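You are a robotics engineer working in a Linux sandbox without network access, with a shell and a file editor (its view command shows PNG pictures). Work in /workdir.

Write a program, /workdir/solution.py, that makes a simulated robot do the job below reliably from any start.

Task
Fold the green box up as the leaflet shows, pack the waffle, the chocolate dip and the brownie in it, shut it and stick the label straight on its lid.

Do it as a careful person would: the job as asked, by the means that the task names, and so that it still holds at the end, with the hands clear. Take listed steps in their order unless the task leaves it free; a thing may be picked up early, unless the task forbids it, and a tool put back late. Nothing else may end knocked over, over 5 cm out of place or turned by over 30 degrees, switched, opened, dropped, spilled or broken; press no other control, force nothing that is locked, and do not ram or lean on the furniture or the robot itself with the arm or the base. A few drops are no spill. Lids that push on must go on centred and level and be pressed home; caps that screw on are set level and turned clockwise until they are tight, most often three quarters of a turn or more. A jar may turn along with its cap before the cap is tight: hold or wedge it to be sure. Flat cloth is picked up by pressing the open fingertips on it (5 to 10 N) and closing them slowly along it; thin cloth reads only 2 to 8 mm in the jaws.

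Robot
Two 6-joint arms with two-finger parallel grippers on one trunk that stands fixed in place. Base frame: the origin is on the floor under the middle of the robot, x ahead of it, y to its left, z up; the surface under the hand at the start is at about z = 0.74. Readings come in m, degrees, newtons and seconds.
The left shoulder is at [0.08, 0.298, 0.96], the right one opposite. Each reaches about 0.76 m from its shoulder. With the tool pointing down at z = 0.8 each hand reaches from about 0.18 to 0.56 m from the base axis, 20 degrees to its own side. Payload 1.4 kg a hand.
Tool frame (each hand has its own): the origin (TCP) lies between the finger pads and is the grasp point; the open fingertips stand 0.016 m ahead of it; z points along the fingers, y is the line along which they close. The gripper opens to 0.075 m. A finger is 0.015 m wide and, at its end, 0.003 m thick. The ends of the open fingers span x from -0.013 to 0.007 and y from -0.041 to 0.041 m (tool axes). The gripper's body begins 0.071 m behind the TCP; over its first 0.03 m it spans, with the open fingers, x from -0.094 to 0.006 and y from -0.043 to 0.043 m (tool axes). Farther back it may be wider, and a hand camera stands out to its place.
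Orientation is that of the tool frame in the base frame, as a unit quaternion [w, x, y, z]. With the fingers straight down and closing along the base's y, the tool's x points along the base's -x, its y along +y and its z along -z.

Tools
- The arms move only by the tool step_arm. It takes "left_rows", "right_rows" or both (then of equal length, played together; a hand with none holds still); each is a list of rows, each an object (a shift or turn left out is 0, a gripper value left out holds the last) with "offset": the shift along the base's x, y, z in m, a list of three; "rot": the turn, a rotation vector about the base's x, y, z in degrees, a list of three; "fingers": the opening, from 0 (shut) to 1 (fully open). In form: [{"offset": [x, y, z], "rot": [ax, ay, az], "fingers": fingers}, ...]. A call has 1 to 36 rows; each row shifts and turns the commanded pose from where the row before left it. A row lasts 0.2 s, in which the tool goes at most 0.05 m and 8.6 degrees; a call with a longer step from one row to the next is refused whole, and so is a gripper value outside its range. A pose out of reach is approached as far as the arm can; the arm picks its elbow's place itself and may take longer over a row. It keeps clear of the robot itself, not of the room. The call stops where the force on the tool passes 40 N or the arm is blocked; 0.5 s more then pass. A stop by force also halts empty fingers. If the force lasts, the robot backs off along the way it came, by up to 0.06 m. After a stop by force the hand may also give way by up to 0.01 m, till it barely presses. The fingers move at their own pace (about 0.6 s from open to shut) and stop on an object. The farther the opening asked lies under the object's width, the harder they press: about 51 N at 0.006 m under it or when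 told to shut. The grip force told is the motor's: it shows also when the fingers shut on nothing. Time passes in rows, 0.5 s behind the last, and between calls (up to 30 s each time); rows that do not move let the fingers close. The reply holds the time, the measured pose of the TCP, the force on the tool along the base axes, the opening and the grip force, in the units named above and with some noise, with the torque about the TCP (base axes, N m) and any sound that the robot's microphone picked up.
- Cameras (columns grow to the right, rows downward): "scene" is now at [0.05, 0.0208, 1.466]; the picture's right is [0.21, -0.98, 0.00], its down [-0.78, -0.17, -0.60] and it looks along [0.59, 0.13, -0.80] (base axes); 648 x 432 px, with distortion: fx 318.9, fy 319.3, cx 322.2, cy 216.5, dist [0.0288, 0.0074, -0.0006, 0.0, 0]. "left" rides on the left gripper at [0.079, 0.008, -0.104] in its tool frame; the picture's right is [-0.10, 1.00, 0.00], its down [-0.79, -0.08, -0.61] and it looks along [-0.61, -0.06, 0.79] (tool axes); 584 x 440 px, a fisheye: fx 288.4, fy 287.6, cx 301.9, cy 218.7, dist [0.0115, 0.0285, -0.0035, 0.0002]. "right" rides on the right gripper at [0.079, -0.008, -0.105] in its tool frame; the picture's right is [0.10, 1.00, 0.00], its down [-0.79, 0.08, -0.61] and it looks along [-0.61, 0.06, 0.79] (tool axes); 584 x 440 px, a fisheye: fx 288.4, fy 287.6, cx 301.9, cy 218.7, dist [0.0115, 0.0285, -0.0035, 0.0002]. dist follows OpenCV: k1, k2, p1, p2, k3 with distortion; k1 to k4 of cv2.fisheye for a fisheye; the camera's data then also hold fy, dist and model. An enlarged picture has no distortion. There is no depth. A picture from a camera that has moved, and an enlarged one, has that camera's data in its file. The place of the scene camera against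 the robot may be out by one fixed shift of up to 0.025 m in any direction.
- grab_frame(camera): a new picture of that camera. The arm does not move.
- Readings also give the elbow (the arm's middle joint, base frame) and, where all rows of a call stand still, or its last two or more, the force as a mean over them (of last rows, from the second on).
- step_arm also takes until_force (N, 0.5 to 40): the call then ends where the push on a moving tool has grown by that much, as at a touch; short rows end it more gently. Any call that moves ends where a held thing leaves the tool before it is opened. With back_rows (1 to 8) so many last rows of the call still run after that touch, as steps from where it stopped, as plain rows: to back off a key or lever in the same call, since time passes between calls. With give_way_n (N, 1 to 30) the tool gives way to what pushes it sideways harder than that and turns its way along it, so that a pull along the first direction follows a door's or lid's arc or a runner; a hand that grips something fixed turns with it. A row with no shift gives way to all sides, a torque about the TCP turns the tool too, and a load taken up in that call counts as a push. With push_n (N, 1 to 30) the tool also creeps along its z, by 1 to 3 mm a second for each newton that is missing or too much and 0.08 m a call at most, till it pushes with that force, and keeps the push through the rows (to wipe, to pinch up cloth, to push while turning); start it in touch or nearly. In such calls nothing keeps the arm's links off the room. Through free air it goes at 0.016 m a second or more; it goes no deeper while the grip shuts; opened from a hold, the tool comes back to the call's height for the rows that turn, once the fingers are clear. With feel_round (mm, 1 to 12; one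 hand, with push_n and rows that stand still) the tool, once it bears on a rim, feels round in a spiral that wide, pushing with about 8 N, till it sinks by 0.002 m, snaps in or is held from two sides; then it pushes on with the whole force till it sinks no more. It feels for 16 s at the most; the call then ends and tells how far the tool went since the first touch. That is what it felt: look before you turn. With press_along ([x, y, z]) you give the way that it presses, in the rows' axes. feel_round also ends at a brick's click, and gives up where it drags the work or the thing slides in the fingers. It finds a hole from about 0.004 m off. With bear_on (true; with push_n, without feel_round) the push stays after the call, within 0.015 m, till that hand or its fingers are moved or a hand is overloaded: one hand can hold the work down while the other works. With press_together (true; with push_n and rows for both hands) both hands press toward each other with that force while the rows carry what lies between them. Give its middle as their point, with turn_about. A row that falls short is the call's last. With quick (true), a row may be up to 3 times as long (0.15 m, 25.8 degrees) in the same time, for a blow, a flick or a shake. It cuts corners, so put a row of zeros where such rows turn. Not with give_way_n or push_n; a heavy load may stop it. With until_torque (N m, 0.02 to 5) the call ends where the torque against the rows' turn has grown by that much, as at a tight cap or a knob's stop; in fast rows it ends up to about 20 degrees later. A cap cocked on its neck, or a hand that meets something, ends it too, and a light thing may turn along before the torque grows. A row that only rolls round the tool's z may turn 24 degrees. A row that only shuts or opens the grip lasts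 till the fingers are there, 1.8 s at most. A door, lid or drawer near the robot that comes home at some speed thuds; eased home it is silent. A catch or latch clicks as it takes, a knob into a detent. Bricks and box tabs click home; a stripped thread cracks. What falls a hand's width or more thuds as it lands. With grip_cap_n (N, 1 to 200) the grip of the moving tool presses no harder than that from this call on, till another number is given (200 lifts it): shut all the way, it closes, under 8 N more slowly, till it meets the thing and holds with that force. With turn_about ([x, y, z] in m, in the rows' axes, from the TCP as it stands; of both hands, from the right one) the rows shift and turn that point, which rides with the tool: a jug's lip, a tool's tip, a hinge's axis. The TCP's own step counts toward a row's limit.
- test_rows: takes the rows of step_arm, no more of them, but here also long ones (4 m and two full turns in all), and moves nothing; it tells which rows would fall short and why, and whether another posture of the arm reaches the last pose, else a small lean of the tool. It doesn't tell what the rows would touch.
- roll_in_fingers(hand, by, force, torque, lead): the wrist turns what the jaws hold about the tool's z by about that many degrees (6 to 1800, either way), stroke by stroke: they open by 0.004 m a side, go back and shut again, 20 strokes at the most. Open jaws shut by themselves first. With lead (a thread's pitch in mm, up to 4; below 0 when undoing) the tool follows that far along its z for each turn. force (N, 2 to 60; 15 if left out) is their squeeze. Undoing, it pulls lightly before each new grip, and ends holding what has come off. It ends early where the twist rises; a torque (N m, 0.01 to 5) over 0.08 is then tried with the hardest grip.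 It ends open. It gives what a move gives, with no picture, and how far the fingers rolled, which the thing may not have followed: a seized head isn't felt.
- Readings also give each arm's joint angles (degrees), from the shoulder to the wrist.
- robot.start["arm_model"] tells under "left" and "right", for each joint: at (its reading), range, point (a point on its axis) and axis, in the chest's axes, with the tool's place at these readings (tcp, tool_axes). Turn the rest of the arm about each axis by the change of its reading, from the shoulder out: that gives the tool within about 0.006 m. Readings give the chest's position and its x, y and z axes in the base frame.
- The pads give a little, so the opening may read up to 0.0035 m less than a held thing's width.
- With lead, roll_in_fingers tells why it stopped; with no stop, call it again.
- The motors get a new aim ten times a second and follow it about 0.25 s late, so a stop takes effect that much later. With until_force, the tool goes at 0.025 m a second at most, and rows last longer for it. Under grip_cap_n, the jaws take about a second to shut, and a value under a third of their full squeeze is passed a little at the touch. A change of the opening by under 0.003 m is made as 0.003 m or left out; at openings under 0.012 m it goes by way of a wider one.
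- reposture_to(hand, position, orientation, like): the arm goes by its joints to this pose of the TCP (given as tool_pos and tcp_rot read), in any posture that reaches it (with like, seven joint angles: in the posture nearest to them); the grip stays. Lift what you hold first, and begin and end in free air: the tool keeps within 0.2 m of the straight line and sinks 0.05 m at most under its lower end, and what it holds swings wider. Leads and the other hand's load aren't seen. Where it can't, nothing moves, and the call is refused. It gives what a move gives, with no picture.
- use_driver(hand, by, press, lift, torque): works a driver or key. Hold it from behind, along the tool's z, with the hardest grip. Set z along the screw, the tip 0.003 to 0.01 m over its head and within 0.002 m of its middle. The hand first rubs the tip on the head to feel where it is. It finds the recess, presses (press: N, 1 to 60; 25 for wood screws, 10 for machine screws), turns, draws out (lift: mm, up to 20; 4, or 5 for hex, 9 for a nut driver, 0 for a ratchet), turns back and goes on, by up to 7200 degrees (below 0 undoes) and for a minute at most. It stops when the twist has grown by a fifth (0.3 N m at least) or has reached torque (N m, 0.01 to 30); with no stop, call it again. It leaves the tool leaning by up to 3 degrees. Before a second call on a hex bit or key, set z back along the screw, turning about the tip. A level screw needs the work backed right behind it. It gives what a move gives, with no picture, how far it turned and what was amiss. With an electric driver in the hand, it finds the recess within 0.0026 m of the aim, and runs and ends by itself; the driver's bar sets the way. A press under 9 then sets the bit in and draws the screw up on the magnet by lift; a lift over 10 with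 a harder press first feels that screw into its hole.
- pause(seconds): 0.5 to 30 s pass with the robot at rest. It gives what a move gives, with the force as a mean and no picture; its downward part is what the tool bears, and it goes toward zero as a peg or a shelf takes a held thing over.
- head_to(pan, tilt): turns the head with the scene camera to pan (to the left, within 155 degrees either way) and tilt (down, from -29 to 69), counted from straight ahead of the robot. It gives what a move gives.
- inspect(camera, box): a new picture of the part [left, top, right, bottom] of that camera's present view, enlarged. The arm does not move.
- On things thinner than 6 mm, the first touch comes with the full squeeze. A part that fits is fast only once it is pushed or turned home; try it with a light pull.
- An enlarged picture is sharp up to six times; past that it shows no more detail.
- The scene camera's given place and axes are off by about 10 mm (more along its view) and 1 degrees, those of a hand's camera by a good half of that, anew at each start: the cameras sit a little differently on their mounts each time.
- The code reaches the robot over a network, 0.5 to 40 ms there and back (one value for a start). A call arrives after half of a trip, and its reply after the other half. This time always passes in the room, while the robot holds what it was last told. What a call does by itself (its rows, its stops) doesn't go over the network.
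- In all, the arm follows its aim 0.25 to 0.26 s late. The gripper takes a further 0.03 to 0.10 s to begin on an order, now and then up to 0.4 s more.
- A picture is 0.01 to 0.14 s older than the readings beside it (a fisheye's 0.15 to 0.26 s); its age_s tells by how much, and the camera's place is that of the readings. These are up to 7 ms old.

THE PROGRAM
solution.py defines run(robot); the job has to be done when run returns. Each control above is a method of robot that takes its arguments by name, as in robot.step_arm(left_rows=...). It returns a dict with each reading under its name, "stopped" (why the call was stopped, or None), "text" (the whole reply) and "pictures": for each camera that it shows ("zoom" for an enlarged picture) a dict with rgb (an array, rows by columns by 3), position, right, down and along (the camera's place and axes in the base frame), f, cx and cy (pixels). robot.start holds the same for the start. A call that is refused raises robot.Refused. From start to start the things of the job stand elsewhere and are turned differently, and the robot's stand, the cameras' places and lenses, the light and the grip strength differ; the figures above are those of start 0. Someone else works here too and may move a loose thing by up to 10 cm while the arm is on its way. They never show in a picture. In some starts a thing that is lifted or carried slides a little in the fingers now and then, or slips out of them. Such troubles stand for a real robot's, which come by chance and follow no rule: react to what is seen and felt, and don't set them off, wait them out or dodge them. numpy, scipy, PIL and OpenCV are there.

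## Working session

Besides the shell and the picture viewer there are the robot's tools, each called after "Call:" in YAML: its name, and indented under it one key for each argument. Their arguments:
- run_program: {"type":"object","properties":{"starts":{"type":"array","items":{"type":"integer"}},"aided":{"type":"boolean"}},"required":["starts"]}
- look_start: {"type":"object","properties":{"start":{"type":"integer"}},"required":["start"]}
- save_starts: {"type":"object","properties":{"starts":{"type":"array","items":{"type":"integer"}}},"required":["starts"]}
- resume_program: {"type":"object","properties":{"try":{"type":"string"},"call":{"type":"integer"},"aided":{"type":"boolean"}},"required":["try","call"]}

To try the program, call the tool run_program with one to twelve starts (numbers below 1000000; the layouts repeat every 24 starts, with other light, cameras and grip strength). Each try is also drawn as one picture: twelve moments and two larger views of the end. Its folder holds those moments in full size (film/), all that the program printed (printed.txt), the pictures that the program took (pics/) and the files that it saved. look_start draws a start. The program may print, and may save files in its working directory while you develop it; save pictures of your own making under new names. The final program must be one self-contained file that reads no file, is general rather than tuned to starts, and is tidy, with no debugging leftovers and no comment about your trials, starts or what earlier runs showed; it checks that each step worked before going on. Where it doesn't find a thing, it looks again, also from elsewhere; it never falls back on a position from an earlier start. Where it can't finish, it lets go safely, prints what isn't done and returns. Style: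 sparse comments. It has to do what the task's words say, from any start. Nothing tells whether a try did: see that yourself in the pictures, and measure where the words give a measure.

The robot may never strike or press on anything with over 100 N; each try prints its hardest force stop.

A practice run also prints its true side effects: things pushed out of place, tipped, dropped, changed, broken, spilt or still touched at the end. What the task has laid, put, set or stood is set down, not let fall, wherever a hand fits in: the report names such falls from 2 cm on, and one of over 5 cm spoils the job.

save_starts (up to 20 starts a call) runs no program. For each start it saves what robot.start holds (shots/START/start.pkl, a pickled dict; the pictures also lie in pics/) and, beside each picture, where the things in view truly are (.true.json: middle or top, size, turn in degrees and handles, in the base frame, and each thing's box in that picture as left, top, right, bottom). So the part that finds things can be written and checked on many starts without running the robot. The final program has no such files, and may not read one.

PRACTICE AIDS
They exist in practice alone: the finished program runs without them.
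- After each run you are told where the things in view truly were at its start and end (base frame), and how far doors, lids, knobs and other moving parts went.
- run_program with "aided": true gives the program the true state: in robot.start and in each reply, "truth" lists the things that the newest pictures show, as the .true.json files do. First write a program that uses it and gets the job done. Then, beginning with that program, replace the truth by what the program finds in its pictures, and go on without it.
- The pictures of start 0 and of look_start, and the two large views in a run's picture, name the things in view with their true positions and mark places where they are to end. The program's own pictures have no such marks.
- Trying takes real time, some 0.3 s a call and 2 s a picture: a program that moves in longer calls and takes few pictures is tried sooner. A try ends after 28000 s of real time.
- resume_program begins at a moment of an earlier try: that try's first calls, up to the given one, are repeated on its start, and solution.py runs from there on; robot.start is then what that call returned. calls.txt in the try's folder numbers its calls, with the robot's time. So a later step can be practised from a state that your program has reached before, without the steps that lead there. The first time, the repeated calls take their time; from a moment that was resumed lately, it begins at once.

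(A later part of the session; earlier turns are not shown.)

```bash
cd /workdir && cat src/55_slide.py src/56_food.py src/57_layout.py src/75_label.py
```

```text
# ---------------------------------------------------------------- sliding the blank

HUB = mm(0, 45, 0)
# Near the panels' corners the table holds the blank least against a fingertip that presses on it.
SPOTS = mm(*[(s * u, v, 0) for s in (-1, 1) for u, v in (
    (88, -117), (90, -61), (90, 61), (82, 130), (76, 249), (175, 46), (175, -46), (128, 92), (128, -92), (120, 195))])


class Slider(Watcher):
    def to_feeder(self, P):
        return np.minimum(distance(self.feeder, FEEDER, P), distance(self.feeder @ LABEL_ON_FEEDER, LABEL, P))

    def pressing(self, arm, point):
        return arm.eased(tool(point, (0.1, 0.3 * arm.side, -1), (-1, 0, 0)), np.array([0, -1.0, 0]))

    def drag_paths(self, route):
        """The hands' paths for two spots of the blank, well apart, that they can follow along this route."""
        tracks = np.array([apply(B, SPOTS) for B in [self.B] + through(self.B, route, 0.01, 3)])
        P = box_points(np.eye(4), self.angles)
        crowded = (np.linalg.norm((P[P[:, 2] > 0.008, None] - SPOTS)[..., :2], axis=-1) < 0.06).any(0)
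        costs = []
        for arm in self.arms:
            reach = np.linalg.norm(tracks[..., :2] - arm.chain.points[0, :2], axis=-1)
            costs.append((np.maximum(reach - 0.43, 0) + 5 * np.maximum(max(0.31, self.table_front + 0.025) - tracks[..., 0], 0)
                          + 5 * np.maximum(0.1 - self.to_feeder(tracks), 0)).max(0) + self.tried + crowded)
        apart = tracks[:, :, None] - tracks[:, None]
        cost = (costs[0][:, None] + costs[1] + 3 * np.maximum(0.15 - apart[..., 1].min(0), 0)
                - 0.3 * np.minimum(np.linalg.norm(apart[0], axis=-1), 0.3))
        chosen = list(np.unravel_index(cost.argmin(), cost.shape))
        self.tried[chosen] += 0.008
        return {arm: [self.pressing(arm, point) for point in tracks[:, k]] for arm, k in zip(self.arms, chosen)}

    def drag(self, paths):
        """Presses two fingertips on the card and takes them along these paths."""
        first = {arm: path[0] for arm, path in paths.items()}
        self.play({arm: self.transit(arm, lifted(arm.goal, 0.1), raised(T, 0.1)) + [raised(T, 0.06), raised(T, 0.025)]
                   for arm, T in first.items()}, 0.0, grip_cap_n=200)
        self.go(first, step=0.006)
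        down = np.array([0, 0, -12.0])
        self.bear({arm: down for arm in self.arms}, 3)
        start = {arm: -arm.lag * [1, 1, 0] for arm in self.arms}
        lead = dict(start)
        count = len(paths[self.left])
        for k in [*range(1, count, 6), *[count - 1] * 3]:
            self.play({arm: [shifted(T, lead[arm]) for T in path[k:k + 6]] + [shifted(path[k:k + 6][-1], lead[arm])] for arm, path in paths.items()},
                      loads={arm: down + 3.5 * unit(apply(path[k], TIP) - apply(path[k - 1], TIP)) for arm, path in paths.items()})
            late = {arm: (arm.lag - lead[arm] + start[arm]) * [1, 1, 0] for arm in self.arms}
            self.trace("dragged %s" % np.round([1000 * np.linalg.norm(v) for v in late.values()]))
            lead = {arm: np.clip(lead[arm] + 0.8 * late[arm], -0.03, 0.03) for arm in self.arms}
            if k + 6 >= count and max(np.linalg.norm(v) for v in late.values()) < 0.003:
                break
        self.play({arm: [arm.T] * 3 + [raised(arm.T, dz) for dz in (0.01, 0.03)] for arm in self.arms},
                  loads={arm: np.zeros(3) for arm in self.arms})
# ---------------------------------------------------------------- food

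GENTLE = 4.0


def grasp(turn, lean, along=0):
    """The hand in a thing's frame: jaws across its width at turn 0, leaning toward the camera's side."""
    low = 3 + 7 * abs(np.sin(np.radians(lean)))
    return pose(R=rz(turn)) @ tool(mm(along + (9 - low) * tan(lean), 0, low), (tan(lean), 0, -1), (-1, 0, 0))


def span(name, G):
    return FOOD[name][int(abs(G[1, 1]) > 0.7)]


class Packer(Slider):
    def can_take(self, name, F, G):
        """Whether the left hand can go to this grasp, clear of the box and with its open fingers clear of the other food."""
        fingers = apply(F @ G, grid((-0.02, 0, 0.008), (-0.043, -0.035, 0.035, 0.043)) + TIP)
        if any(distance(P, FOOD[other], fingers).min() < 0.003 for other, P in self.food.items() if other != name):
            return False
        q, ease = self.left.comfort(F @ G)
        return ease > 2 and min(self.left.room(q, box).min() for box in (self.obstacles(), self.open_box)) > 0.004

    def packing(self, name, F):
        """A grasp for this food at F, and the hand's pose in the box frame that sets it down; None if there is none.

        The hand has to lean toward the box's front, so that its wrist stays off the upright lid."""
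        if name == "waffle":
            tilted = pose(mm(-10, 27, 0)) @ hinge(mm(0, -28, 0), (1, 0, 0), np.radians(18))
            choices = [(grasp(turn, lean), tilted @ grasp(0, lean)) for lean in (12, 20, 4) for turn in (0, 180)]
        elif name == "brownie":
            choices = [(grasp(turn, lean), pose(mm(-36, -16, 0), rz(90)) @ grasp(0, lean)) for lean in (17, 21) for turn in (90, 270)]
        else:
            tilted = pose(mm(44, -19, 0)) @ hinge(mm(-22, 0, 0), (0, -1, 0), np.radians(7)) @ pose(R=rz(90))
            ahead = np.degrees(np.arctan2(F[1, 3] - 0.3, F[0, 3] - 0.06)) - yaw_of(F)
            choices = [(grasp(ahead + turn, lean), tilted @ grasp(0, lean)) for lean in (17, 21) for turn in (0, -30, 30, -60, 60, -90, 90)]
        return next(((G, T) for G, T in choices if self.can_take(name, F, G)), None)

    def grasps(self, name):
        """Any grasps that serve to move this food on the table, the best first."""
        turns = range(0, 360, 20) if name == "chocolate dip" else (0, 180, 90, 270) if name == "brownie" else (0, 180)
        leans = (0, 14, -14, 28, -28, 38, -38, 46)
        for along in (0, -20, 20, -40, 40) if name == "waffle" else (0,):
            yield from (G for lean in leans for turn in turns for G in [grasp(turn, lean, along)] if self.can_take(name, self.food[name], G))

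    def free_places(self, name, taken):
        """Places on the table for this food that are clear of the points `taken`, the nearest first."""
        now, size = self.food[name], FOOD[name]
        others = [apply(F, patch(FOOD[other] + 0.02)) for other, F in self.food.items() if other != name]
        taken = np.concatenate([taken] + others)
        places = [pose([x, y, TABLE], rz(yaw_of(now) + turn)) for turn in range(-90, 91, 30)
                  for x in np.arange(self.table_front + 0.04, 0.6, 0.02) for y in np.arange(0.15, self.table_left - 0.03, 0.02)]
        for F in sorted(places, key=lambda F: gap(F, now) @ np.array([1, 0.001]) + 0.5 * abs(F[0, 3] - 0.42)):
            x, y, _ = apply(F, patch(size, 1)).T
            if x.min() > self.table_front + 0.015 and y.max() < self.table_left - 0.025 and distance(F, size, taken).min() > 0.012:
                yield F

    def take_up(self, name, G):
        """Looks again from just above, then grips gently; False if the food isn't in the jaws."""
        arm = self.left
        self.approach(arm, raised(self.food[name] @ G, 0.04), 1.0, tolerance=None)
        before = self.food[name]
        if not self.look_closely(name) or gap(before, self.food[name])[0] > 0.015 or not self.can_take(name, self.food[name], G):
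            return False
        T = self.food[name] @ G
        self.go({arm: raised(T, 0.026)}, tolerance=0.002)
        self.go({arm: [raised(T, 0.004)]}, step=0.005, tolerance=0.0015)
        if arm.lag[2] < -0.005:
            return False
        self.go({arm: [raised(T, -0.005)] * 2}, step=0.003)
        T = raised(T, np.clip(0.003 - 0.005 - arm.lag[2], -0.002, 0.006))
        self.go({arm: T}, step=0.003, tolerance=0.0015)
        self.grip(arm, 0.0, grip_cap_n=GENTLE)
        self.trace("gripped " + name, arm)
        if -0.017 < arm.width - span(name, G) < 0.006:
            arm.cargo = apply(inv(G), patch(FOOD[name] - 0.016, 0.02) + mm(0, 0, 9))
            self.go({arm: raised(arm.goal, 0.03)}, step=0.01)
            return True
        self.grip(arm, 1.0)
        return False

    def carry(self, path, clear):
        """Carries the food over to the first of these poses of the hand, and slowly through the others."""
        arm, width = self.left, self.left.width
        self.play({arm: self.transit(arm, lifted(arm.goal, clear), lifted(path[0], clear))})
        self.settle([arm], 0.002)
        for T in path:
            if arm.width < width - 0.008 or np.linalg.norm(arm.lag) > 0.015:
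                raise Stopped("the food has slipped out or met something")
            self.go({arm: T}, step=0.012 if T is path[0] else 0.005, tolerance=0.002)

    def set_down(self, name, G, path, clear, opening):
        """Lets the food go at the end of this path; if it can't get there, where it was taken from."""
        arm = self.left
        try:
            self.carry(path, clear)
        except Trouble:
            if arm.width > span(name, G) - 0.02:
                T = self.food[name] @ G
                self.carry([raised(T, 0.02), T], clear)
            raise
        finally:
            arm.cargo = arm.cargo[:0]
        self.trace("set down", arm)
        self.grip(arm, min(1.0, (arm.width + opening) / OPEN))

    def move_aside(self, name, taken):
        """Moves food to a free place, if possible one from which it can be packed."""
        grasps = list(islice(self.grasps(name), 6))
        if not grasps:
            return self.pull_in(name, taken)
        places = ((F, G) for F in self.free_places(name, taken) for G in grasps if self.can_take(name, F, G))
        first = next(places, None)
        if first is None:
            raise Trouble("there is no free place for the %s" % name)
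        F, G = next((found for found in chain([first], islice(places, 400)) if self.packing(name, found[0])), first)
        if self.take_up(name, G):
            self.set_down(name, G, [raised(F @ G, 0.02), F @ G], 0.04, OPEN)
            self.food[name] = F
        self.go({self.left: raised(self.left.goal, 0.05)}, step=0.012)

    def pull_in(self, name, taken):
        """Draws food that is too far off for a grasp toward the robot, with a fingertip lightly on its top."""
        arm, size = self.left, FOOD[name]
        shoulder = np.r_[arm.chain.points[0, :2], TABLE + size[2]]

        def touch():
            spots = apply(self.food[name], patch(np.maximum(size - [0.045, 0.036, 0], 0.002), 1) + [0, 0, size[2]])
            spot = min(spots, key=lambda p: np.linalg.norm(p - shoulder))
            out = unit(spot - shoulder)
            poses = [tool(spot, out * tan(lean) - [0, 0, 1], -out) @ pose(mm(-6, 0, 0)) for lean in range(20, 55, 2)]
            return next((T for T in poses if arm.comfort(T)[1] > 2), poses[-1]), spot

        T, spot = touch()
        way = np.array([0.5, max(spot[1], self.place[1, 3] + 0.27), spot[2]]) - spot
        lane = np.concatenate([apply(shifted(self.food[name], k * way), patch(size + 0.03)) for k in np.linspace(0, 1.2, 9)])
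        for other, F in self.food.items():
            if other != name and distance(F, FOOD[other], lane).min() < 0 and next(self.grasps(other), None) is not None:
                return self.move_aside(other, np.r_[taken, lane])
        self.approach(arm, raised(T, 0.03), 0.0, clear=0.06, tolerance=None)
        if self.look_closely(name):
            T, _ = touch()
            self.go({arm: raised(T, 0.008)}, step=0.008, tolerance=0.002)
            self.go({arm: T}, step=0.003, loads={arm: [0, 0, -2]})
            self.trace("touch", arm)
            self.go({arm: shifted(T, 0.1 * way)}, step=0.006, loads={arm: 1.5 * unit(way) - [0, 0, 2]})
            self.go({arm: shifted(T, way)}, step=0.01)
            self.trace("pulled", arm)
        self.go({arm: raised(arm.T, 0.05)}, step=0.012, loads={arm: np.zeros(3)})

    def pack(self, name):
        """Lowers the food in front of its place, then pushes it back, which leaves room for the tuck flap."""
        arm = self.left
        G, T = self.packing(name, self.food[name])
        if not self.take_up(name, G):
            return
        T = self.B @ T
        if name == "waffle":
            self.set_down(name, G, [shifted(T, self.force(0, v, z) / 1000) for v, z in ((-20, 80), (-5, 22), (0, 0))], 0.095, 0.008)
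            self.play({arm: [shifted(T, self.force(0, -0.002, 0.004))] * 2})
            self.grip(arm, (FOOD[name][1] - 0.006) / OPEN)
            self.trace("pushed", arm)
            self.grip(arm, (FOOD[name][1] + 0.004) / OPEN)
        else:
            path = [shifted(T, self.force(0, v, z) / 1000) for v, z in ((-3, 75), (-11, 26), (-10, 4), (0, 1))]
            self.set_down(name, G, path, 0.095, span(name, G) + 0.008 - arm.width)
        self.go({arm: [shifted(arm.goal, -0.02 * T[:3, 2]), raised(shifted(arm.goal, -0.04 * T[:3, 2]), 0.06)]}, step=0.012)
# ---------------------------------------------------------------- making room

BLANK = np.r_[EDGE_POINT[EDGE_OPEN][::2], grid(np.arange(-0.2, 0.21, 0.04), (-0.03, 0.01, 0.04)),
              grid(np.arange(-0.12, 0.13, 0.04), np.arange(-0.1, 0.23, 0.04))]


def elbow_room(side, wide):
    """Where the fingers work beside the flat blank, in the box frame."""
    return np.r_[grid(side * np.arange(0.24, 0.245 + wide + 0.005, 0.005), np.arange(-0.015, 0.095, 0.015)),
                 grid(side * np.arange(0.15, 0.165 + wide, 0.01), np.arange(-0.15, 0.18, 0.02))]


class Arranger(Packer):
    def choose_place(self):
        """Where the box is folded, packed and shut: lid away from the robot, and far enough from the feeder."""
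        x = max(0.422, self.table_front + 0.07)
        for y in np.arange(0.05, 0.22, 0.005):
            self.place = pose([x, y, TABLE + CARD], rz(-90))
            if (self.to_feeder(apply(self.place, elbow_room(1, 0.048))).min() > 0
                    and self.to_feeder(apply(self.place, BLANK)).min() > 0.02):
                break
        y = max(0.02, apply(self.feeder, patch(FEEDER, 1))[:, 1].max() + 0.16)
        places = [pose([max(0.438, x) + dx, y, TABLE + CARD], rz(-90)) for dx in (0, 0.015, -0.012, 0.03)]
        self.last_place = next((B for B in places if self.label_plans(B)), places[0])
        self.packing_place = pose([min(self.last_place[0, 3] + 0.035, 0.485), y + 0.01, TABLE + CARD], rz(-66 + 110 * (y - 0.02)))
        self.open_box = cKDTree(box_points(self.packing_place, UPRIGHT))
        note("places", *(np.round(B[:2, 3] * 1000) for B in (self.place, self.packing_place, self.last_place)))

    def slide_route(self):
        """Poses that take the blank to its place: to a spot with room, round, and on."""
        start, goal = (np.r_[apply(T, HUB)[:2], yaw_of(T)] for T in (self.B, self.place))
        turn = wrap(goal[2] - start[2])
        now = apply(self.B, BLANK)
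        room = min(0.02, self.to_feeder(now).min() - 0.002)
        farthest = max(now[:, 0].max(), apply(self.place, BLANK)[:, 0].max()) + 0.012
        best = np.inf, None
        for by in (turn, turn - 360 * np.sign(turn))[:1 + (abs(turn) > 100)]:
            end = np.r_[goal[:2], start[2] + by]
            routes = [[start, end]] + [[start, (x, y, start[2] + early * by), (x, y, end[2]), end] for early in (0, 0.3)
                                       for x in goal[0] + np.array([-0.03, 0, 0.03]) for y in np.arange(-0.04, 0.22, 0.025)]
            for route in routes:
                stops = [pose([x, y, TABLE + CARD], rz(yaw)) @ pose(-HUB) for a, b in zip(route, route[1:])
                         for x, y, yaw in np.linspace(a, b, int(np.linalg.norm(np.subtract(b, a) * [50, 50, 0.15])) + 2)[1:]]
                swept = np.array([apply(T, BLANK) for T in stops])
                cost = (len(stops) + 4000 * max(0, room - self.to_feeder(swept).min())
                        + 3000 * max(0, swept[..., 0].max() - farthest) + 100 * swept[..., 1].max())
                if cost < best[0]:
                    best = cost, stops
        return best[1]

    def needed(self, route):
        return np.concatenate([apply(T, BLANK) for T in route]
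                              + [apply(self.place, elbow_room(-1, 0.022)), apply(self.packing_place, patch(mm(260, 200), 0.03))])

    def arrange(self):
        """Slides the blank to its place, with the food out of its way and where it can be picked up later."""
        self.tried, moves = np.zeros(len(SPOTS)), dict.fromkeys(FOOD, 0)
        for _ in range(30):
            route = self.slide_route()
            taken = self.needed(route)
            blocking = [name for name, F in self.food.items() if distance(F, FOOD[name], taken).min() < 0.005]
            d, a = gap(self.B, self.place)
            placed = d < 0.009 and a < 3
            if placed and not blocking:
                blocking = [name for name, F in self.food.items() if not self.packing(name, F) and moves[name] < 3]
            if blocking:
                name = max(blocking, key=lambda name: self.food[name][1, 3])
                moves[name] += 1
                self.trying(self.move_aside, name, np.r_[taken, apply(self.B, BLANK)])
                self.park([self.left])
                self.survey()
            elif not placed:
                turned = np.cumsum([gap(A, B)[1] for A, B in zip([self.B] + route, route)])
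                stage = [T for T, by in zip(route, turned) if by <= turned[-1] / (turned[-1] // 62 + 1) + 3]
                self.trying(self.drag, self.drag_paths(stage))
                self.park()
                self.look_flat()
            else:
                return
        raise Trouble("the flat box can't be brought to a place for folding")
# ---------------------------------------------------------------- the label

LID_TOP = 0.068
STICK_AT = pose([0.02, 0, LID_TOP])
FINGER_BACKS = np.array([(x, s * (3 + b / 4), 16 - b) for s in (-1, 1) for b in range(0, 88, 6) for x in (7, -1 - 0.9 * b)]
                        + [(x, s * 43, z) for s in (-1, 1) for x in range(-94, 7, 20) for z in (-71, -101)]) / 1000
# The robot keeps its arms farther apart than their shapes ask for, except at the fingertips.
HULL_BERTH = np.r_[np.where(HULL[:, 2] > -0.03, -0.012, 0.014), [0.014] * 6]


def nip(style, v, z):
    """Jaws across the label's faces: tilted about its width by one angle, and turned in that plane by the other."""
    tilt, turn, side = style
    along = rx(-tilt) @ rz(turn) @ [0, 1, 0]
    return tool(mm(turn / 6, v, z), along, side * np.cross(rx(-tilt)[:, 2], along))


def laying_height(style):
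    """How near the lid the fingertips can come before another part of the hand meets the box, in mm."""
    P = apply(STICK_AT @ nip(style, -26, 0), FINGER_BACKS)
    over = (np.abs(P[:, 0]) < 0.11) & (np.abs(P[:, 1]) < 0.068)
    return max(20, 1000 * (LID_TOP - P[over, 2].min()) + 4)


def fits_feeder(style):
    """Whether the open jaws come to the label with one finger over it and one under it, clear of the feeder."""
    for back in (0, 10, 20, 30):
        T = nip(style, -33, 2) @ pose(mm(0, 0, -back))
        for s in (-1, 1):
            P = apply(T, (FINGER + [0, 0.021, 0]) * [1, s, 1])
            if (((distance(np.eye(4), LABEL + 0.004, P) < 0) & (np.sign(s * T[2, 1]) * P[:, 2] < 0.003)).any()
                    or ((distance(inv(LABEL_ON_FEEDER), FEEDER + 0.008, P) < 0) & (P[:, 2] < 0.005)).any()):
                return False
    return True


class Labeller(Shutter):
    def label_plans(self, B):
        """An arm, its pinch at the feeder, the like pinch on a box at B, and the other hand's poses; the best first."""
        box, pinnings = cKDTree(box_points(B, SHUT)), {arm: self.pinnings(self.other(arm), B) for arm in self.arms}

        def taking(arm, style):
            T = self.label @ nip(style, -33, 2)
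            least = 12 if fits_feeder(style) else -1000
            for T in (T, T @ pose(mm(0, 0, -30)), self.label @ nip(style, -10, 75)):
                if least > -4:
                    q, ease = arm.comfort(T)
                    least = min(least, ease, 1000 * arm.room(q, box).min() - 14)
            return least - 0.4 * abs(style[0] - 35) if least > -4 else -1000

        def laying(arm, style):
            low, least, joints = laying_height(style), 12, []
            for place in ((-12, 70), (-26, low), (-62, low + 6)):
                q, ease = arm.comfort(B @ STICK_AT @ nip(style, *place))
                least, joints = min(least, ease), joints + [q]
                if least < -4:
                    return -1000, []
            spare, pins = self.pinning(arm, joints[1:], pinnings[arm])
            return least + min(spare, 5) - 0.6 * low - 0.7 * abs(style[0] - 38), pins

        plans = []
        for arm, turn, side in product(self.arms, range(-75, 76, 15), (1, -1)):
            ease, take = max((taking(arm, style), style) for tilt in (20, 30, 40, 50, 60) for style in [(tilt, turn, side)])
            if ease > -500:
                rating, pins, lay = max(((*laying(arm, style), style) for tilt in (35, 42, 50, 60) for style in [(tilt, turn, side)]),
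                                        key=lambda r: r[0])
                plans.append((rating + ease, arm, take, lay, pins))
        return [plan for rating, *plan in sorted(plans, key=lambda plan: -plan[0]) if rating > -500]

    def peel_label(self, arm, style):
        self.approach(arm, self.label @ nip(style, -33, 2) @ pose(mm(0, 0, -30)), 0.56, clear=0.12, tolerance=0.003)
        before = self.label
        if not self.look_at_label(arm) or gap(before, self.label)[0] > 0.015:
            raise Trouble("the label is not where it was seen")
        self.go({arm: self.label @ nip(style, -33, 2)}, step=0.006, tolerance=0.001)
        if np.linalg.norm(arm.lag) > 0.006:
            raise Stopped("the jaws don't get to the label")
        self.grip(arm, 0.0, grip_cap_n=20)
        self.go({arm: [self.label @ nip(style, v, z) for v, z in ((-31, 12), (-26, 25), (-18, 45), (-10, 75))]}, step=0.006)

    def pinnings(self, arm, B):
        """Poses in which this arm's fingertips can press on the label's far half, with its hull there and just above."""
        poses = [B @ STICK_AT @ tool(mm(arm.side * 6, 29, 0), (-arm.side * out, ahead, -1), camera) for out in (0.3, 0.6, 0.9, 1.3)
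                 for ahead in (-0.6, -0.3, 0, 0.3) for camera in ((0, -1, 0), (arm.side, -1, 0), (arm.side, 0, 0), (-arm.side, -1, 0))]
        return [(T, [arm.hull(q), arm.hull(arm.solve(raised(T, 0.04), q)[0])]) for T in poses for q, ease in [arm.comfort(T)] if ease > 4]

    def pinning(self, arm, joints, choices):
        """The pinnings that stay farthest from the arm that lays the label, and the best one's room to spare (mm)."""
        hulls = [arm.hull(q) for q in joints]

        def spare(others):
            return 1000 * min((np.linalg.norm(a[:, None] - b, axis=-1) - (ra + HULL_BERTH)[:, None] - rb - HULL_BERTH).min()
                              for a, ra in hulls for b, rb in others)

        rated = sorted(((spare(others), T) for T, others in choices), key=lambda c: 10 * c[1][2, 2] - min(c[0], 15))
        return rated[0][0] if rated else -1000, [T for _, T in rated[:6:3]]

    def lay_label(self, arm, style, pins):
        """Touches the far end down and unrolls the label; the other hand pins it while the fingers are drawn off its glue."""
        low, F, other = laying_height(style), self.B @ STICK_AT, self.other(arm)
        free = 0.078 * np.array(polar(style[0] + 5, 1000))

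        def tip(z):
            return F @ nip(style, np.interp(z, [10, free[1] - 10, free[1]], [-33, 38 - free[0], 45 - free[0]]), z)

        self.approach(arm, tip(free[1] + 12), None, clear=0.12, tolerance=0.001)
        self.trace("over", arm)
        self.go({arm: [tip(z) for z in np.linspace(free[1], low, 6)]}, step=0.004, tolerance=0.001)
        self.trace("laid", arm)
        for T in pins:
            if self.trying(self.press_on, other, T):
                break
        self.trace("pinned", other)
        self.play({arm: [raised(tip(low), 0.003)] * 3}, 0.13, grip_cap_n=200)
        self.go({arm: F @ nip(style, -62, low + 6)}, step=0.004)
        self.trace("off", arm)
        self.let_go(other, 0.025)
        self.go({other: shifted(other.goal, self.force(other.side * 0.08, 0, 0.02))})

    def press_on(self, arm, T):
        self.approach(arm, raised(T, 0.004), 0.0, clear=LID_TOP + 0.03, tolerance=None)
        self.go({arm: T}, step=0.004, loads={arm: [0, 0, -3]})
        self.bear({arm: [0, 0, -7]}, 3)
        if np.linalg.norm(arm.lag) > 0.015:
            raise Stopped("the fingertips don't get to the label")

    def rub_label(self, arm):
        for u, v in ((0, 30), (0, 0), (-15, -33), (15, -33)):
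            self.press_on(arm, self.label @ tool(mm(u, v, 0), (-0.3, 0.15, -1), (0, -1, 0)))
            self.let_go(arm, 0.025)
```

```bash
cd /workdir && cat src/60_fold.py src/70_lid.py
```

```text
# ---------------------------------------------------------------- folding

class Folder(Arranger):
    """Moves that fold the box. Places are in mm in the box frame; s is -1 on the left and 1 on the right."""

    def at(self, tip, along, camera=(0, -1, 0), finger=None, width=OPEN):
        """Tool pose; with `finger` (a direction), the tip of the finger on that side goes to `tip`."""
        T = tool(mm(*tip), along, camera)
        if finger is not None:
            T = T @ pose([0, -width / 2 * np.sign(T[:3, 1] @ finger), 0])
        return self.B @ T

    def on_panel(self, name, angles, tip, along, camera):
        return panel_poses(self.B, angles)[name] @ tool(mm(*tip), along, camera)

    def spot(self, name, point, **angles):
        """A point of a panel, in the box frame, with some creases at other angles than they are now."""
        return apply(panel_poses(np.eye(4), {**self.angles, **angles})[name], mm(*point)) * 1000

    def turning(self, T, point, axis, torque):
        """The force at the fingertips that puts this torque on a crease."""
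        axis = self.force(*axis)
        lever = apply(T, TIP) - apply(self.B, mm(*point))
        lever -= axis * (lever @ axis)
        return torque * np.cross(axis, lever) / (lever @ lever)

    def hold(self, arm, spot=None, along=None):
        """Keeps a fingertip pressed on the box's floor, anew if the box has moved under it."""
        if spot is None:
            spot, along = ((30, 20, 0), (-0.55, 0, -1)) if arm is self.right else ((-16, 14, 0), (0.4, 0.6, -1))

        def press(arm):
            T = self.at(spot, along)
            self.approach(arm, raised(T, 0.012), 0.0, tolerance=0.003)
            self.go({arm: T}, step=0.004)
            self.bear({arm: [0, 0, -17]})
            self.bear({arm: [0, 0, -17 + np.clip(arm.force[2] - 24, 0, 4)]}, 1)

        for _ in range(4):
            if arm.load[2] < -12 and np.linalg.norm((apply(inv(self.B) @ arm.T, TIP) - mm(*spot))[:2]) < 0.012:
                return
            if arm.load.any():
                self.let_go(arm, 0.03)
            self.put_back()
            self.trying(press, arm)
            self.look()
        raise Trouble("the box can't be held down")

    def put_back(self):
        """Slides the half-folded box back to its place: by its front wall, or with two fingertips while that is low."""
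        for _ in range(3):
            d, a = gap(self.B, self.place)
            if d < 0.018 and a < 9:
                return
            self.park()
            if self.angles["front"] > 60:
                self.trying(self.tow, self.right)
            else:
                self.trying(self.drag, self.drag_paths([self.place]))
            self.park()
            self.look()

    def tow(self, arm):
        self.approach(arm, self.on_panel("front", self.angles, (arm.side * 35, -104, -0.8), (-arm.side * 0.2, 1, 0), (arm.side, 0, 0)), 0.5)
        self.grip(arm, 0.0, grip_cap_n=35)
        self.turn_box(arm, self.place)
        self.release(arm, 0.03)

    def turn_box(self, arm, goal):
        """Slides the box to `goal` by the wall that this hand holds."""
        held = inv(self.B) @ arm.T
        self.play({arm: [arm.T] * 2}, loads={arm: [0, 0, -3]})
        self.go({arm: [B @ held for B in line(self.B, goal, 0.012, 5)]}, tolerance=0.003)
        self.B = arm.T @ inv(held)

    def let_go(self, arm, up=0.11):
        self.bear({arm: np.zeros(3)}, 3)
        self.go({arm: raised(arm.goal, up)})

    def edge_stroke(self, arm, crease, v, edge, stages):
        """Catches a side flap's edge with one pad and takes it through stages of (places, inward force).

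        Places are counted outward and up from the crease. At first only friction lifts the edge."""
        s, holder, (x, z) = arm.side, self.other(arm), edge
        hold, harder = holder.load.copy(), min(self.attempt, 2)

        def pad(x, z):
            return arm.eased(self.at((s * (crease + x), v, z), (-s * tan(np.interp(x, [110, 135], [7, 1])), 0, -1),
                                     finger=(s, 0, 0)), self.B[:3, 0])

        def push(points, newtons, step, down=0):
            inward = self.force(-s * newtons, 0, 0)
            self.go({arm: [pad(*p) for p in points]}, step=step,
                    loads={arm: inward - [0, 0, down], holder: hold - 0.45 * inward})

        if z < 16:
            down = 3.5 + 0.7 * harder
            self.approach(arm, pad(x + 10, 5), 1.0, tolerance=0.005)
            if arm.lag[2] < -0.008:
                raise Stopped("a finger has landed on something")
            push([(x + 9, -2), (x + 6, -3)], 0, 0.003, down)
            push([(x + 2, -3), (x - 2, -3)], 7, 0.003, down)
            push([(x - 3, -3), (x - 4, -3)], 9.5 + harder, 0.003, down - 0.5)
            push([(x - 2, max(7, z)), polar(15, np.hypot(x, z) - 2)], 7 + harder, 0.003)
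        else:
            self.approach(arm, pad(x + 14, max(3, z - 22)), 1.0, tolerance=0.005)
            push([(x - 4, max(3, z - 22))], 3, 0.004)
        for points, newtons in stages:
            points = [p for p in points if p[0] < x - 3]
            if points:
                push(points, newtons if z < 16 else min(newtons, 3), 0.006 if newtons else 0.009)
        return pad

    def crease_back_ear(self, arm):
        pad = self.edge_stroke(arm, 100, 84, polar(self.angles["bear" + "LR"[arm.side > 0]], 56.3), (
            ([polar(a, 52) for a in (20, 28, 36)], 6), ([(34, 31), (26, 31)], 3.5), ([polar(a, 40) for a in (62, 75)], 0.5),
            ([polar(a, 42) for a in range(85, 176, 10)], 0)))
        self.bear({arm: [0, 0, -6]}, 7)
        self.trace("flat", arm)
        self.go({arm: [pad(*polar(a, r)) for a, r in ((160, 44), (130, 46), (100, 50), (80, 60), (80, 90))]},
                step=0.015, loads={arm: np.zeros(3)})

    def lift_front_ear(self, arm):
        pad = self.edge_stroke(arm, 100, -90, polar(self.angles["fear" + "LR"[arm.side > 0]], 56.3), (
            ([polar(a, 52) for a in (20, 24, 28)], 2.8), ([polar(a, 45) for a in (34, 47)], 0), ([polar(47, 45)], 0)))
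        self.go({arm: [pad(62, 25), pad(66, 60)]}, step=0.012)

    def lift_front_wall(self, arm):
        """Takes the raised ear as a handle, bends the front wall up by it and lays the ear flat again."""
        s, name = arm.side, "fear" + "LR"[arm.side > 0]

        def leaning(wall, lean):
            return self.on_panel(name, {"front": wall, name: 55}, (s * 126, -92, -0.8), (-s, tan(lean), 0), (0, -1, 0))

        lean = max((12, 15, 18, 21), key=lambda lean: min(arm.comfort(leaning(wall, lean))[1] for wall in (0, 56)))
        T = leaning(0, lean)
        lower = apply(inv(self.B), apply(T, TIP) - 0.015 * T[:3, 1] * np.sign(T[2, 1])) * 1000

        def under(x, z):
            return shifted(T, self.force(s * (100 + x) - lower[0], 0, z - lower[2]) / 1000)

        self.approach(arm, under(68, 5), 0.4, tolerance=0.003)
        self.go({arm: [under(50, 5), under(40, 8), T]}, step=0.006)
        self.grip(arm, 0.0)
        self.go({arm: [leaning(a, lean) for a in (10, 20, 30, 40, 50, 56, 45, 35, 25)]}, turn=4)
        self.grip(arm, 0.4)
        self.go({arm: arm.goal @ pose([0, 0, -0.045])})

    def flatten_front_ear(self, arm):
        s, name = arm.side, "fear" + "LR"[arm.side > 0]
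        wall = self.angles["front"] - 4

        def tip(w):
            p = apply(panel_poses(np.eye(4), {"front": wall, name: w})[name], mm(s * 146, -100, 1)) * 1000
            return self.at(p, (-s * 0.25, 0, -1))

        self.approach(arm, tip(45), 0.0, tolerance=None)
        self.go({arm: [tip(w) for w in (30, 15, 0, -8, -8, 15, 45)]}, step=0.005)

    def overbend_front_wall(self, arm):
        s = arm.side

        def tip(x, z, lean):
            return self.at((s * 42, -61.6 - x, z), (-s * 0.2, tan(lean), -1), (s, 0, 0))

        def arc(angles, radius, lean, torque):
            path = [tip(*polar(a, radius), lean) for a in angles]
            self.go({arm: path}, step=0.008, loads={arm: self.turning(path[-1], (0, -61.6, 0), (-1, 0, 0), torque)})

        first = self.angles["front"]
        x, z = polar(first, 67.7)
        self.approach(arm, tip(x + 18, max(6, z - 22), 19), 0.0, tolerance=0.004)
        self.go({arm: tip(x - 3, max(6, z - 22), 24)}, step=0.006)
        for angles in ((20, 35), (50, 65), (80, 95), (110, 125)):
            if angles[0] > first - 5:
                arc(angles, 54, 24, 0.3 if angles[0] > 1.6 * first else 0.08)
        arc((135, 145), 56, 15, 0.4)
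        for torque in (0.9, 1.15, 1.35, 1.5):
            arc((163,), 56, 15, torque)
            if np.linalg.norm(arm.force) > 30:
                break
        self.bear({arm: arm.load}, 12)
        self.trace("flat", arm)
        self.go({arm: [tip(*polar(a, 54), 15) for a in (155, 140)]}, step=0.01, loads={arm: np.zeros(3)})
        self.go({arm: [tip(*polar(a, 54), 15) for a in (120, 100, 85)] + [tip(25, 60, 10), tip(25, 100, 10)]}, step=0.015)

    def crease_front_ear(self, arm):
        """Sweeps the upright ear round with a fingertip, low down so that the wall isn't pushed over."""
        s, wall = arm.side, min(self.angles["front"], 86) - 4

        def tip(w, up=0, off=4):
            (c, n), roll = polar(w, 1), np.interp(w, [10, 90], [70, 50])
            front, out = np.interp(w, [0, 40, 100, 150], [0.6, 0.45, 0, -0.3]), np.interp(w, [0, 60, 120, 170], [0, 0.25, 0.3, 0.2])
            ahead, inward = polar(roll, 1)
            z = 11 + up + max(0, 35 * n * np.cos(np.radians(wall)))
            return self.at((s * (100 + 35 * c + off * n), -61.6 + 35 * n - off * c, z), (-s * out, front, -1),
                           (-s * inward, -ahead, -front * ahead - out * inward))

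        first = self.angles["fear" + "LR"[s > 0]] - 8
        self.approach(arm, tip(first, off=15), 0.0, tolerance=0.004)
        for last, newtons in ((30, 1), (90, 1.3), (150, 2.2), (180, 2.5)):
            if last > first:
                c, n = polar(last, newtons)
                self.go({arm: [tip(w) for w in np.linspace(first, last, int(last - first) // 10 + 2)]}, step=0.01,
                        loads={arm: self.force(-s * n, c, 0)})
                first = last
        self.trace("flat", arm)
        self.go({arm: [tip(w, up) for w, up in ((160, 0), (140, 15), (115, 35), (95, 55), (80, 85))]}, step=0.015,
                loads={arm: np.zeros(3)})

    def side_edge(self, side):
        u, _, z = self.spot("inner" + "LR"[side > 0], (side * 242.5, 0, 0))
        return side * u - 103.3, z

    def lift_side(self, arm):
        pad = self.edge_stroke(arm, 103.3, 0, self.side_edge(arm.side), (
            ([(126, 41), (116, 46)], 4), ([(100, 52), (86, 59)], 2), ([polar(45, 102), polar(55, 104)], 0.5),
            ([polar(a, r) for a, r in ((65, 108), (75, 112), (87, 116), (99, 118))], 0)))
        self.bear({arm: np.zeros(3)})
        self.trace("up", arm)
        self.go({arm: [pad(*polar(a, r)) for a, r in ((70, 120), (55, 126), (42, 140), (40, 165), (50, 190))]}, step=0.02)

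    def raise_back_wall(self, arm):
        """Pinches the back ear's corner and carries it round: the hand turns with it at first, then the ear pivots between the pads."""
        s, name, holder = arm.side, "bear" + "LR"[arm.side > 0], self.other(arm)
        first, ear = self.angles["back"], self.angles[name]

        def pinch(wall, lean):
            """The ear is turned in a little on the way, so that the fingers pass the front ear."""
            square, turned = (panel_poses(self.B, {"back": wall, name: w})[name] for w in (90, np.interp(wall, [45, 80], [min(ear, 95), 110])))
            T = tool(apply(square, mm(s * 144, 104, -0.8)), self.force(0, tan(lean), -1), self.force(0, -1, 0))
            return turned @ inv(square) @ T @ pose(mm(-1, 0, 8))

        lean = next((lean for lean in range(4, 30, 2) if arm.comfort(pinch(first, lean))[0][2] > np.radians(49)), 30)
        self.approach(arm, raised(pinch(first, lean), 0.03), 0.6, tolerance=0.002)
        self.go({arm: pinch(first, lean)}, step=0.005, tolerance=0.002)
        if np.linalg.norm(arm.lag) > 0.008:
            raise Stopped("the jaws have missed the back ear")
        self.grip(arm, 0.0, grip_cap_n=22)
        hold = min(22.5, -holder.load[2] + 6)
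        self.bear({holder: [0, 0, -hold]}, 4)
        rigid, torque, last = first + 40 - lean, 0.65, first
        for wall in [first + 8, rigid] + [wall for wall in (34, 46, 60, 75, 88) if wall > rigid + 7] + [96]:
            path = [pinch(w, np.interp(w, [first, rigid], [lean, 39.5])) for w in np.linspace(last, wall, 4)[1:]]
            pull = self.turning(path[-1], (0, 61.6, 0), (1, 0, 0), torque if wall > rigid else 0.3)
            load = pull + 10 * (wall > rigid) * unit(np.cross(self.force(1, 0, 0), pull))
            self.go({arm: path}, step=0.005, loads={arm: load, holder: [*(-0.5 * load[:2]), -hold if wall < 70 else -15]})
            self.trace("wall %d %.2f" % (wall, torque), arm)
            torque, last = np.clip(torque + 8 * (wall > rigid) * arm.lag @ unit(pull), 0.45, 1.1), wall
        self.grip(arm, 0.0, grip_cap_n=30)
        self.play({arm: [arm.T] * 3}, loads={arm: [0, 0, -13], holder: np.zeros(3)})

    def trim_back_wall(self, arm):
        """Leaves the held back wall just short of upright: any farther in, the lid's wing would catch the side flap."""
        for _ in range(6):
            by = 88 - self.angles["back"] - max(0, self.angles["lid"] + 1)
            if -2 < by < 2.5 or by > 35:
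                break
            T = hinge(apply(self.B, mm(0, 61.6, 0)), self.B[:3, 0], np.radians(by + (by > 0))) @ arm.T
            if by > 0:
                T = hinge(T[:3, 3], self.B[:3, 0], min(0, np.radians(45) - np.arccos(-T[2, 2]))) @ T
                self.go({arm: [T] * 3}, step=0.003, loads={arm: self.force(0, -min(4.5, 0.5 + 0.35 * by), -14 - min(4, 0.5 * by))})
                self.play({arm: [arm.T] * 3}, loads={arm: [0, 0, -14]})
            else:
                self.go({arm: [T] * 3}, step=0.003, loads={arm: arm.load + self.turning(T, (0, 61.6, 0), (1, 0, 0), max(0.03 * by, -0.12))})
            self.look("back")
        self.grip(arm, 0.0, grip_cap_n=40)
        square = hinge(apply(self.B, mm(arm.side * 100, 61.6, 0)), (0, 0, arm.side), np.radians(8))
        self.go({arm: square @ arm.goal}, turn=3)

    def right_front_wall(self, arm):
        """Pushes the front wall nearly upright, from outside or inside; any farther in, it would catch the side flaps."""
        way = np.sign(88 - self.angles["front"])

        def tip(wall):
            return self.at((arm.side * 62, -62.4 - 5.5 * way - 47 * tan(90 - wall), 47), (-arm.side * 0.2, tan(11 + 14 * way), -1), (arm.side, 0, 0))

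        clear = shifted(tip(self.angles["front"]), self.force(0, -0.016 * way, 0))
        self.approach(arm, clear, 0.0, tolerance=0.003)
        self.go({arm: tip(86.5 + 1.5 * way * self.attempt)}, step=0.004, tolerance=0.001)
        self.trace("righted", arm)
        self.go({arm: [clear, raised(clear, 0.05)]}, step=0.012)

    def roll_side(self, arm):
        """One fingertip pushes the side up and over; the other keeps the outer wall upright while the flap goes in."""
        s, c, holder = arm.side, "LR"[arm.side > 0], self.other(arm)
        hold, self.clicks = holder.load * [0, 0, 1], 0

        def tip(a, z, lean, width):
            return self.at((s * a, 18, z), (-s * tan(lean), tan(36), -1), finger=(-s, 0, 0), width=width / 1000)

        def about(centre, radius, angle, lean, width):
            return (*np.add(centre, polar(angle, radius)), lean, width)

        first, (a, z) = self.angles["outer" + c], self.side_edge(s)
        if first + self.angles["top" + c] + self.angles["inner" + c] < 105:
            now = (a + 103.3 + 15, z - 20, 15, 14) if first < 62 else about((108, 0), 112, 75, 27, 54)
            stages = [([about((108, 0), 112, w, np.interp(w, [45, 80], [15, 30]), np.interp(w, [45, 90], [14, 62]))
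                        for w in np.linspace(min(first + 8, 80), 90, 6)], 1.5, 0),
                      ([about((104, 68), 43, w, lean, 62) for w, lean in ((105, 34), (120, 40), (135, 45))], 3, 2)]
        else:
            x, z = polar(first, 68)
            now = (103.3 + max(a + 12, x - 30), max(z - 20, 12) + 49.5, 45, 70)
            stages = [([about(np.add((103.3, 0), polar(w, 52)), 70, 135, 45, 70) for w in np.linspace(first - 5, 84, 5)], 5, 0)]
        # Pressed near its root, the flap bends at the upper crease, which lets the tabs drop later.
        stages += [([(70, 87, 45, 48)], 8, 3), ([(76, 73, 38, 36)], 7, 8), ([(74, 63, 28, 34), (69, 50, 16, 37)], 6, 7),
                   ([(60, 34, 5, 45), (57, 24, -2, 49), (64, 16, -10, 50)], 3, 3)]
        self.approach(arm, tip(*now), now[3] / 1000 / OPEN, clear=0.16, tolerance=None)
        for points, inward, down in stages:
            rows, now = ramp([now] + points, (7, 7, 3, 4)), points[-1]
            self.play({arm: [tip(*row) for row in rows]}, [row[3] / 1000 / OPEN for row in rows],
                      {arm: self.force(-s * inward, 0, -down), holder: hold + self.force(0.5 * s * inward, 0, 0)}, grip_cap_n=200)
            self.trace("roll", arm)
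            if arm.lag[2] < -0.022 or np.linalg.norm(arm.lag) > 0.025:
                raise Stopped("the side doesn't roll in")
        self.bear({arm: [0, 0, -2], holder: hold}, 2)
        self.grip(arm, 0.0, grip_cap_n=35)
        self.trace("shut", arm)
        if not 0.006 < arm.width < 0.026:
            raise Stopped("the side wall is not between the jaws")
        self.grip(arm, 0.0, grip_cap_n=10)
        self.go({arm: tip(75, 22, 0, 50)}, step=0.004, turn=3, loads={arm: np.zeros(3)})
        self.bear({arm: [0, 0, -13]})
        self.trace("down %s" % self.clicks, arm)
        self.press_ridge(arm)

    def press_ridge(self, arm):
        """Leans the jaws along the double wall till the palm presses its ridge and the tabs go home."""
        def astride(z):
            return self.at((arm.side * 100, 30, z), (0, tan(45), -1))

        self.grip(arm, 0.0, grip_cap_n=5)
        self.go({arm: astride(17)}, step=0.006, turn=3, loads={arm: np.zeros(3)})
        self.trace("leaned %s" % self.clicks, arm)
        arm.contact = PALM
        for newtons in (12, 19, 25, 30):
            self.go({arm: [astride(10)] * 3}, step=0.003, loads={arm: [0, 0, -newtons]})
            self.trace("palm %s" % self.clicks, arm)
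            if arm.force[2] > 30:
                break
        self.play({arm: [arm.T] * 3}, loads={arm: [0, 0, -12]})
        self.grip(arm, 0.0, grip_cap_n=30)
# ---------------------------------------------------------------- shutting the lid

CLASP = 0.034


class Shutter(Folder):
    def hold_side(self, arm):
        if arm.load.any():
            return
        T = self.at((arm.side * 99.5, -22, 45), (0, tan(42), -1))
        self.approach(arm, T, 0.42, clear=0.1)
        self.grip(arm, 0.0, grip_cap_n=35)
        self.play({arm: [arm.T] * 4}, loads={arm: [0, 0, -16]})
        self.look()

    def swing_wing(self, arm):
        """Pinches a wing and turns it about its crease, which puts no load on the lid's hinge."""
        s, name = arm.side, "wing" + "LR"[arm.side > 0]

        def pinch(w):
            return self.on_panel(name, {**self.angles, name: w}, (s * 121, 196, -0.8), (-s * tan(55), -1, 0), (s, 0, 0))

        first = self.angles[name]
        self.approach(arm, pinch(first) @ pose(mm(0, 0, -50)), 0.45, clear=0.19, tolerance=None)
        self.go({arm: pinch(first)}, step=0.012, tolerance=0.002)
        self.grip(arm, 0.0, grip_cap_n=35)
        self.trace("pinched", arm)
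        self.go({arm: [pinch(w) for w in np.linspace(first, 105, 8)[1:]]}, turn=5)
        self.trace("swung", arm)
        self.go({arm: [pinch(w) for w in (90, 75, 60)]})
        self.grip(arm, 0.45, grip_cap_n=200)
        self.go({arm: arm.goal @ pose(mm(0, 0, -55))})

    def squeeze_wing(self, arm):
        """One finger pushes the wing past square; the jaws then press it flat on the lid."""
        s, holder, width = arm.side, self.other(arm), 0.068
        hold = holder.load.copy()
        lid = dict(self.angles)

        def jaws(u, ahead=-4):
            return self.on_panel("lid", lid, (s * u, 196, ahead), (-s * tan(55), -1, 0), (s, 0, 0))

        self.approach(arm, jaws(150), width / OPEN, clear=0.19, tolerance=0.002)
        for u, newtons in ((105, 1.5), (68, 2.5)):
            push = self.force(-s * newtons, 0, 0)
            self.go({arm: jaws(u)}, step=0.008, loads={arm: push, holder: hold - 0.5 * push})
        self.trace("past", arm)
        self.go({arm: jaws(66, 4)}, step=0.004, loads={arm: np.zeros(3), holder: hold})
        self.grip(arm, 0.012 / OPEN, grip_cap_n=200)
        self.trace("squeezed", arm)
        self.grip(arm, 1.0)
        self.go({arm: [jaws(66, 32), jaws(150, 32)]}, step=0.012)

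    def swing_tuck(self, arm):
        def pinch(w):
            return self.on_panel("tuck", {**self.angles, "tuck": w}, (arm.side * 50, 286, -0.8), (-arm.side * tan(50), -1, 0), (arm.side, 0, 0))

        first = self.angles["tuck"]
        self.approach(arm, pinch(first) @ pose(mm(0, 0, -55)), 0.45, clear=0.2, tolerance=None)
        self.go({arm: pinch(first)}, step=0.012, tolerance=0.002)
        self.grip(arm, 0.0, grip_cap_n=35)
        self.trace("pinched", arm)
        self.go({arm: [pinch(w) for w in np.linspace(first, 83, 8)[1:]]}, turn=5, loads={arm: self.force(0, 1, -2)})
        self.bear({arm: self.force(0, -0.5, -3)}, 2)
        self.trace("swung", arm)

    def astride(self, arm, lid, depth, roll, width, off=0):
        """Jaws across the lid's end, the rear fingertip on the lid; roll tips the hand back from the lid's plane."""
        s = arm.side
        hand = rx(-roll) @ np.array([[-s * tan(35), -1, 0], [s, 0, 0]]).T
        T = self.on_panel("lid", {**self.angles, "lid": lid}, (s * 20, 249.1 - depth, -CARD * 1000 - off), *hand.T)
        return T @ pose([0, width / 2 * np.sign(T[:3, 1] @ self.force(0, -1, -0.5)), 0])

    def clasp_lid(self, arm):
        """Takes the bent tuck flap over from the other hand, pushes it down and squeezes it toward the lid."""
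        other, width = self.other(arm), 0.062
        lid = np.degrees((61.6 - 37 - 1000 * apply(inv(self.B) @ other.T, TIP)[1]) / 119.4) + 1.57 * (90 - self.angles["back"])
        lid = min(lid, self.angles["lid"] + 2)

        def clasp(depth, width, off):
            path = line(arm.goal, self.astride(arm, lid, depth, 0, width, off), 0.004)
            self.play({arm: path + path[-1:]}, width / OPEN)
            self.insist(arm, 0.005, 16)
            self.trace("clasped %s" % np.round(self.B[:3, :3].T @ arm.load, 1), arm)
            return arm.lag[2] > -0.01

        self.approach(arm, self.astride(arm, lid, -15, 0, width, 16), width / OPEN, clear=0.25, tolerance=0.002)
        self.go({arm: self.astride(arm, lid, -2, 0, width, 16)}, step=0.004)
        self.bear({arm: [0, 0, -4], other: np.zeros(3)}, 3)
        self.grip(other, 0.22, grip_cap_n=200)
        self.go({other: [shifted(other.goal, self.force(other.side * u, v, z) / 1000) for u, v, z in ((20, -18, 0), (35, -35, 5), (80, -35, 30))]})
        self.trace("handed", arm)
        for _ in range(3):
            if clasp(9, width, 16) and clasp(19, 0.055, 9):
                break
            # The rear finger stands on the lid's edge.
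            lid -= 4
            self.go({arm: [self.astride(arm, lid + k, -6, 0, width, 16) for k in (4, 0, 0)]}, step=0.005, loads={arm: [0, 0, -3]})
        if not (arm.lag[2] > -0.01 and clasp(22, 0.044, 2) and clasp(24, CLASP, 0)):
            raise Stopped("the jaws have not got over the tuck flap")

    def lower_lid(self, arm):
        """Swings the clasped lid down, then rolls the hand over the rear fingertip so that the flap opens inside the box."""
        width = CLASP
        for lid, newtons in ((15, 6), (30, 4.5), (45, 2.5), (64, 1)):
            self.go({arm: self.astride(arm, lid, 24, 0, width)}, turn=4, loads={arm: [0, 0, -newtons]})
            self.trace("lid %d" % lid, arm)
            if np.linalg.norm(arm.lag) > 0.035:
                raise Stopped("the lid is caught")
        for lid, roll, wider, newtons in ((69, 20, 0.04, 3), (72, 42, 0.046, 4), (77, 70, 0.05, 5), (88, 88, 0.04, 7)):
            path = line(arm.goal, self.astride(arm, lid, 22, roll, wider), 0.005, 4)
            self.play({arm: path}, np.linspace(width, wider, len(path) + 1)[1:] / OPEN, {arm: [0, 0, -newtons]})
            width = wider
            self.trace("roll %d" % lid, arm)
        self.let_go(arm, 0.06)

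    def press_lid(self, arm):
        def tip(lid):
            return self.at(self.spot("lid", (arm.side * 30, 228, -1.6), lid=lid, back=90), (-arm.side * 0.3, 0.15, -1))

        first = min(self.angles["lid"], 88)
        self.approach(arm, raised(tip(first), 0.008), 0.0, clear=0.16, tolerance=0.002)
        self.go({arm: [tip(lid) for lid in np.linspace(first, 91, 4)]}, step=0.005, loads={arm: [0, 0, -2]})
        self.bear({arm: [0, 0, -12]})
        self.trace("pressed", arm)
        self.let_go(arm, 0.06)
```

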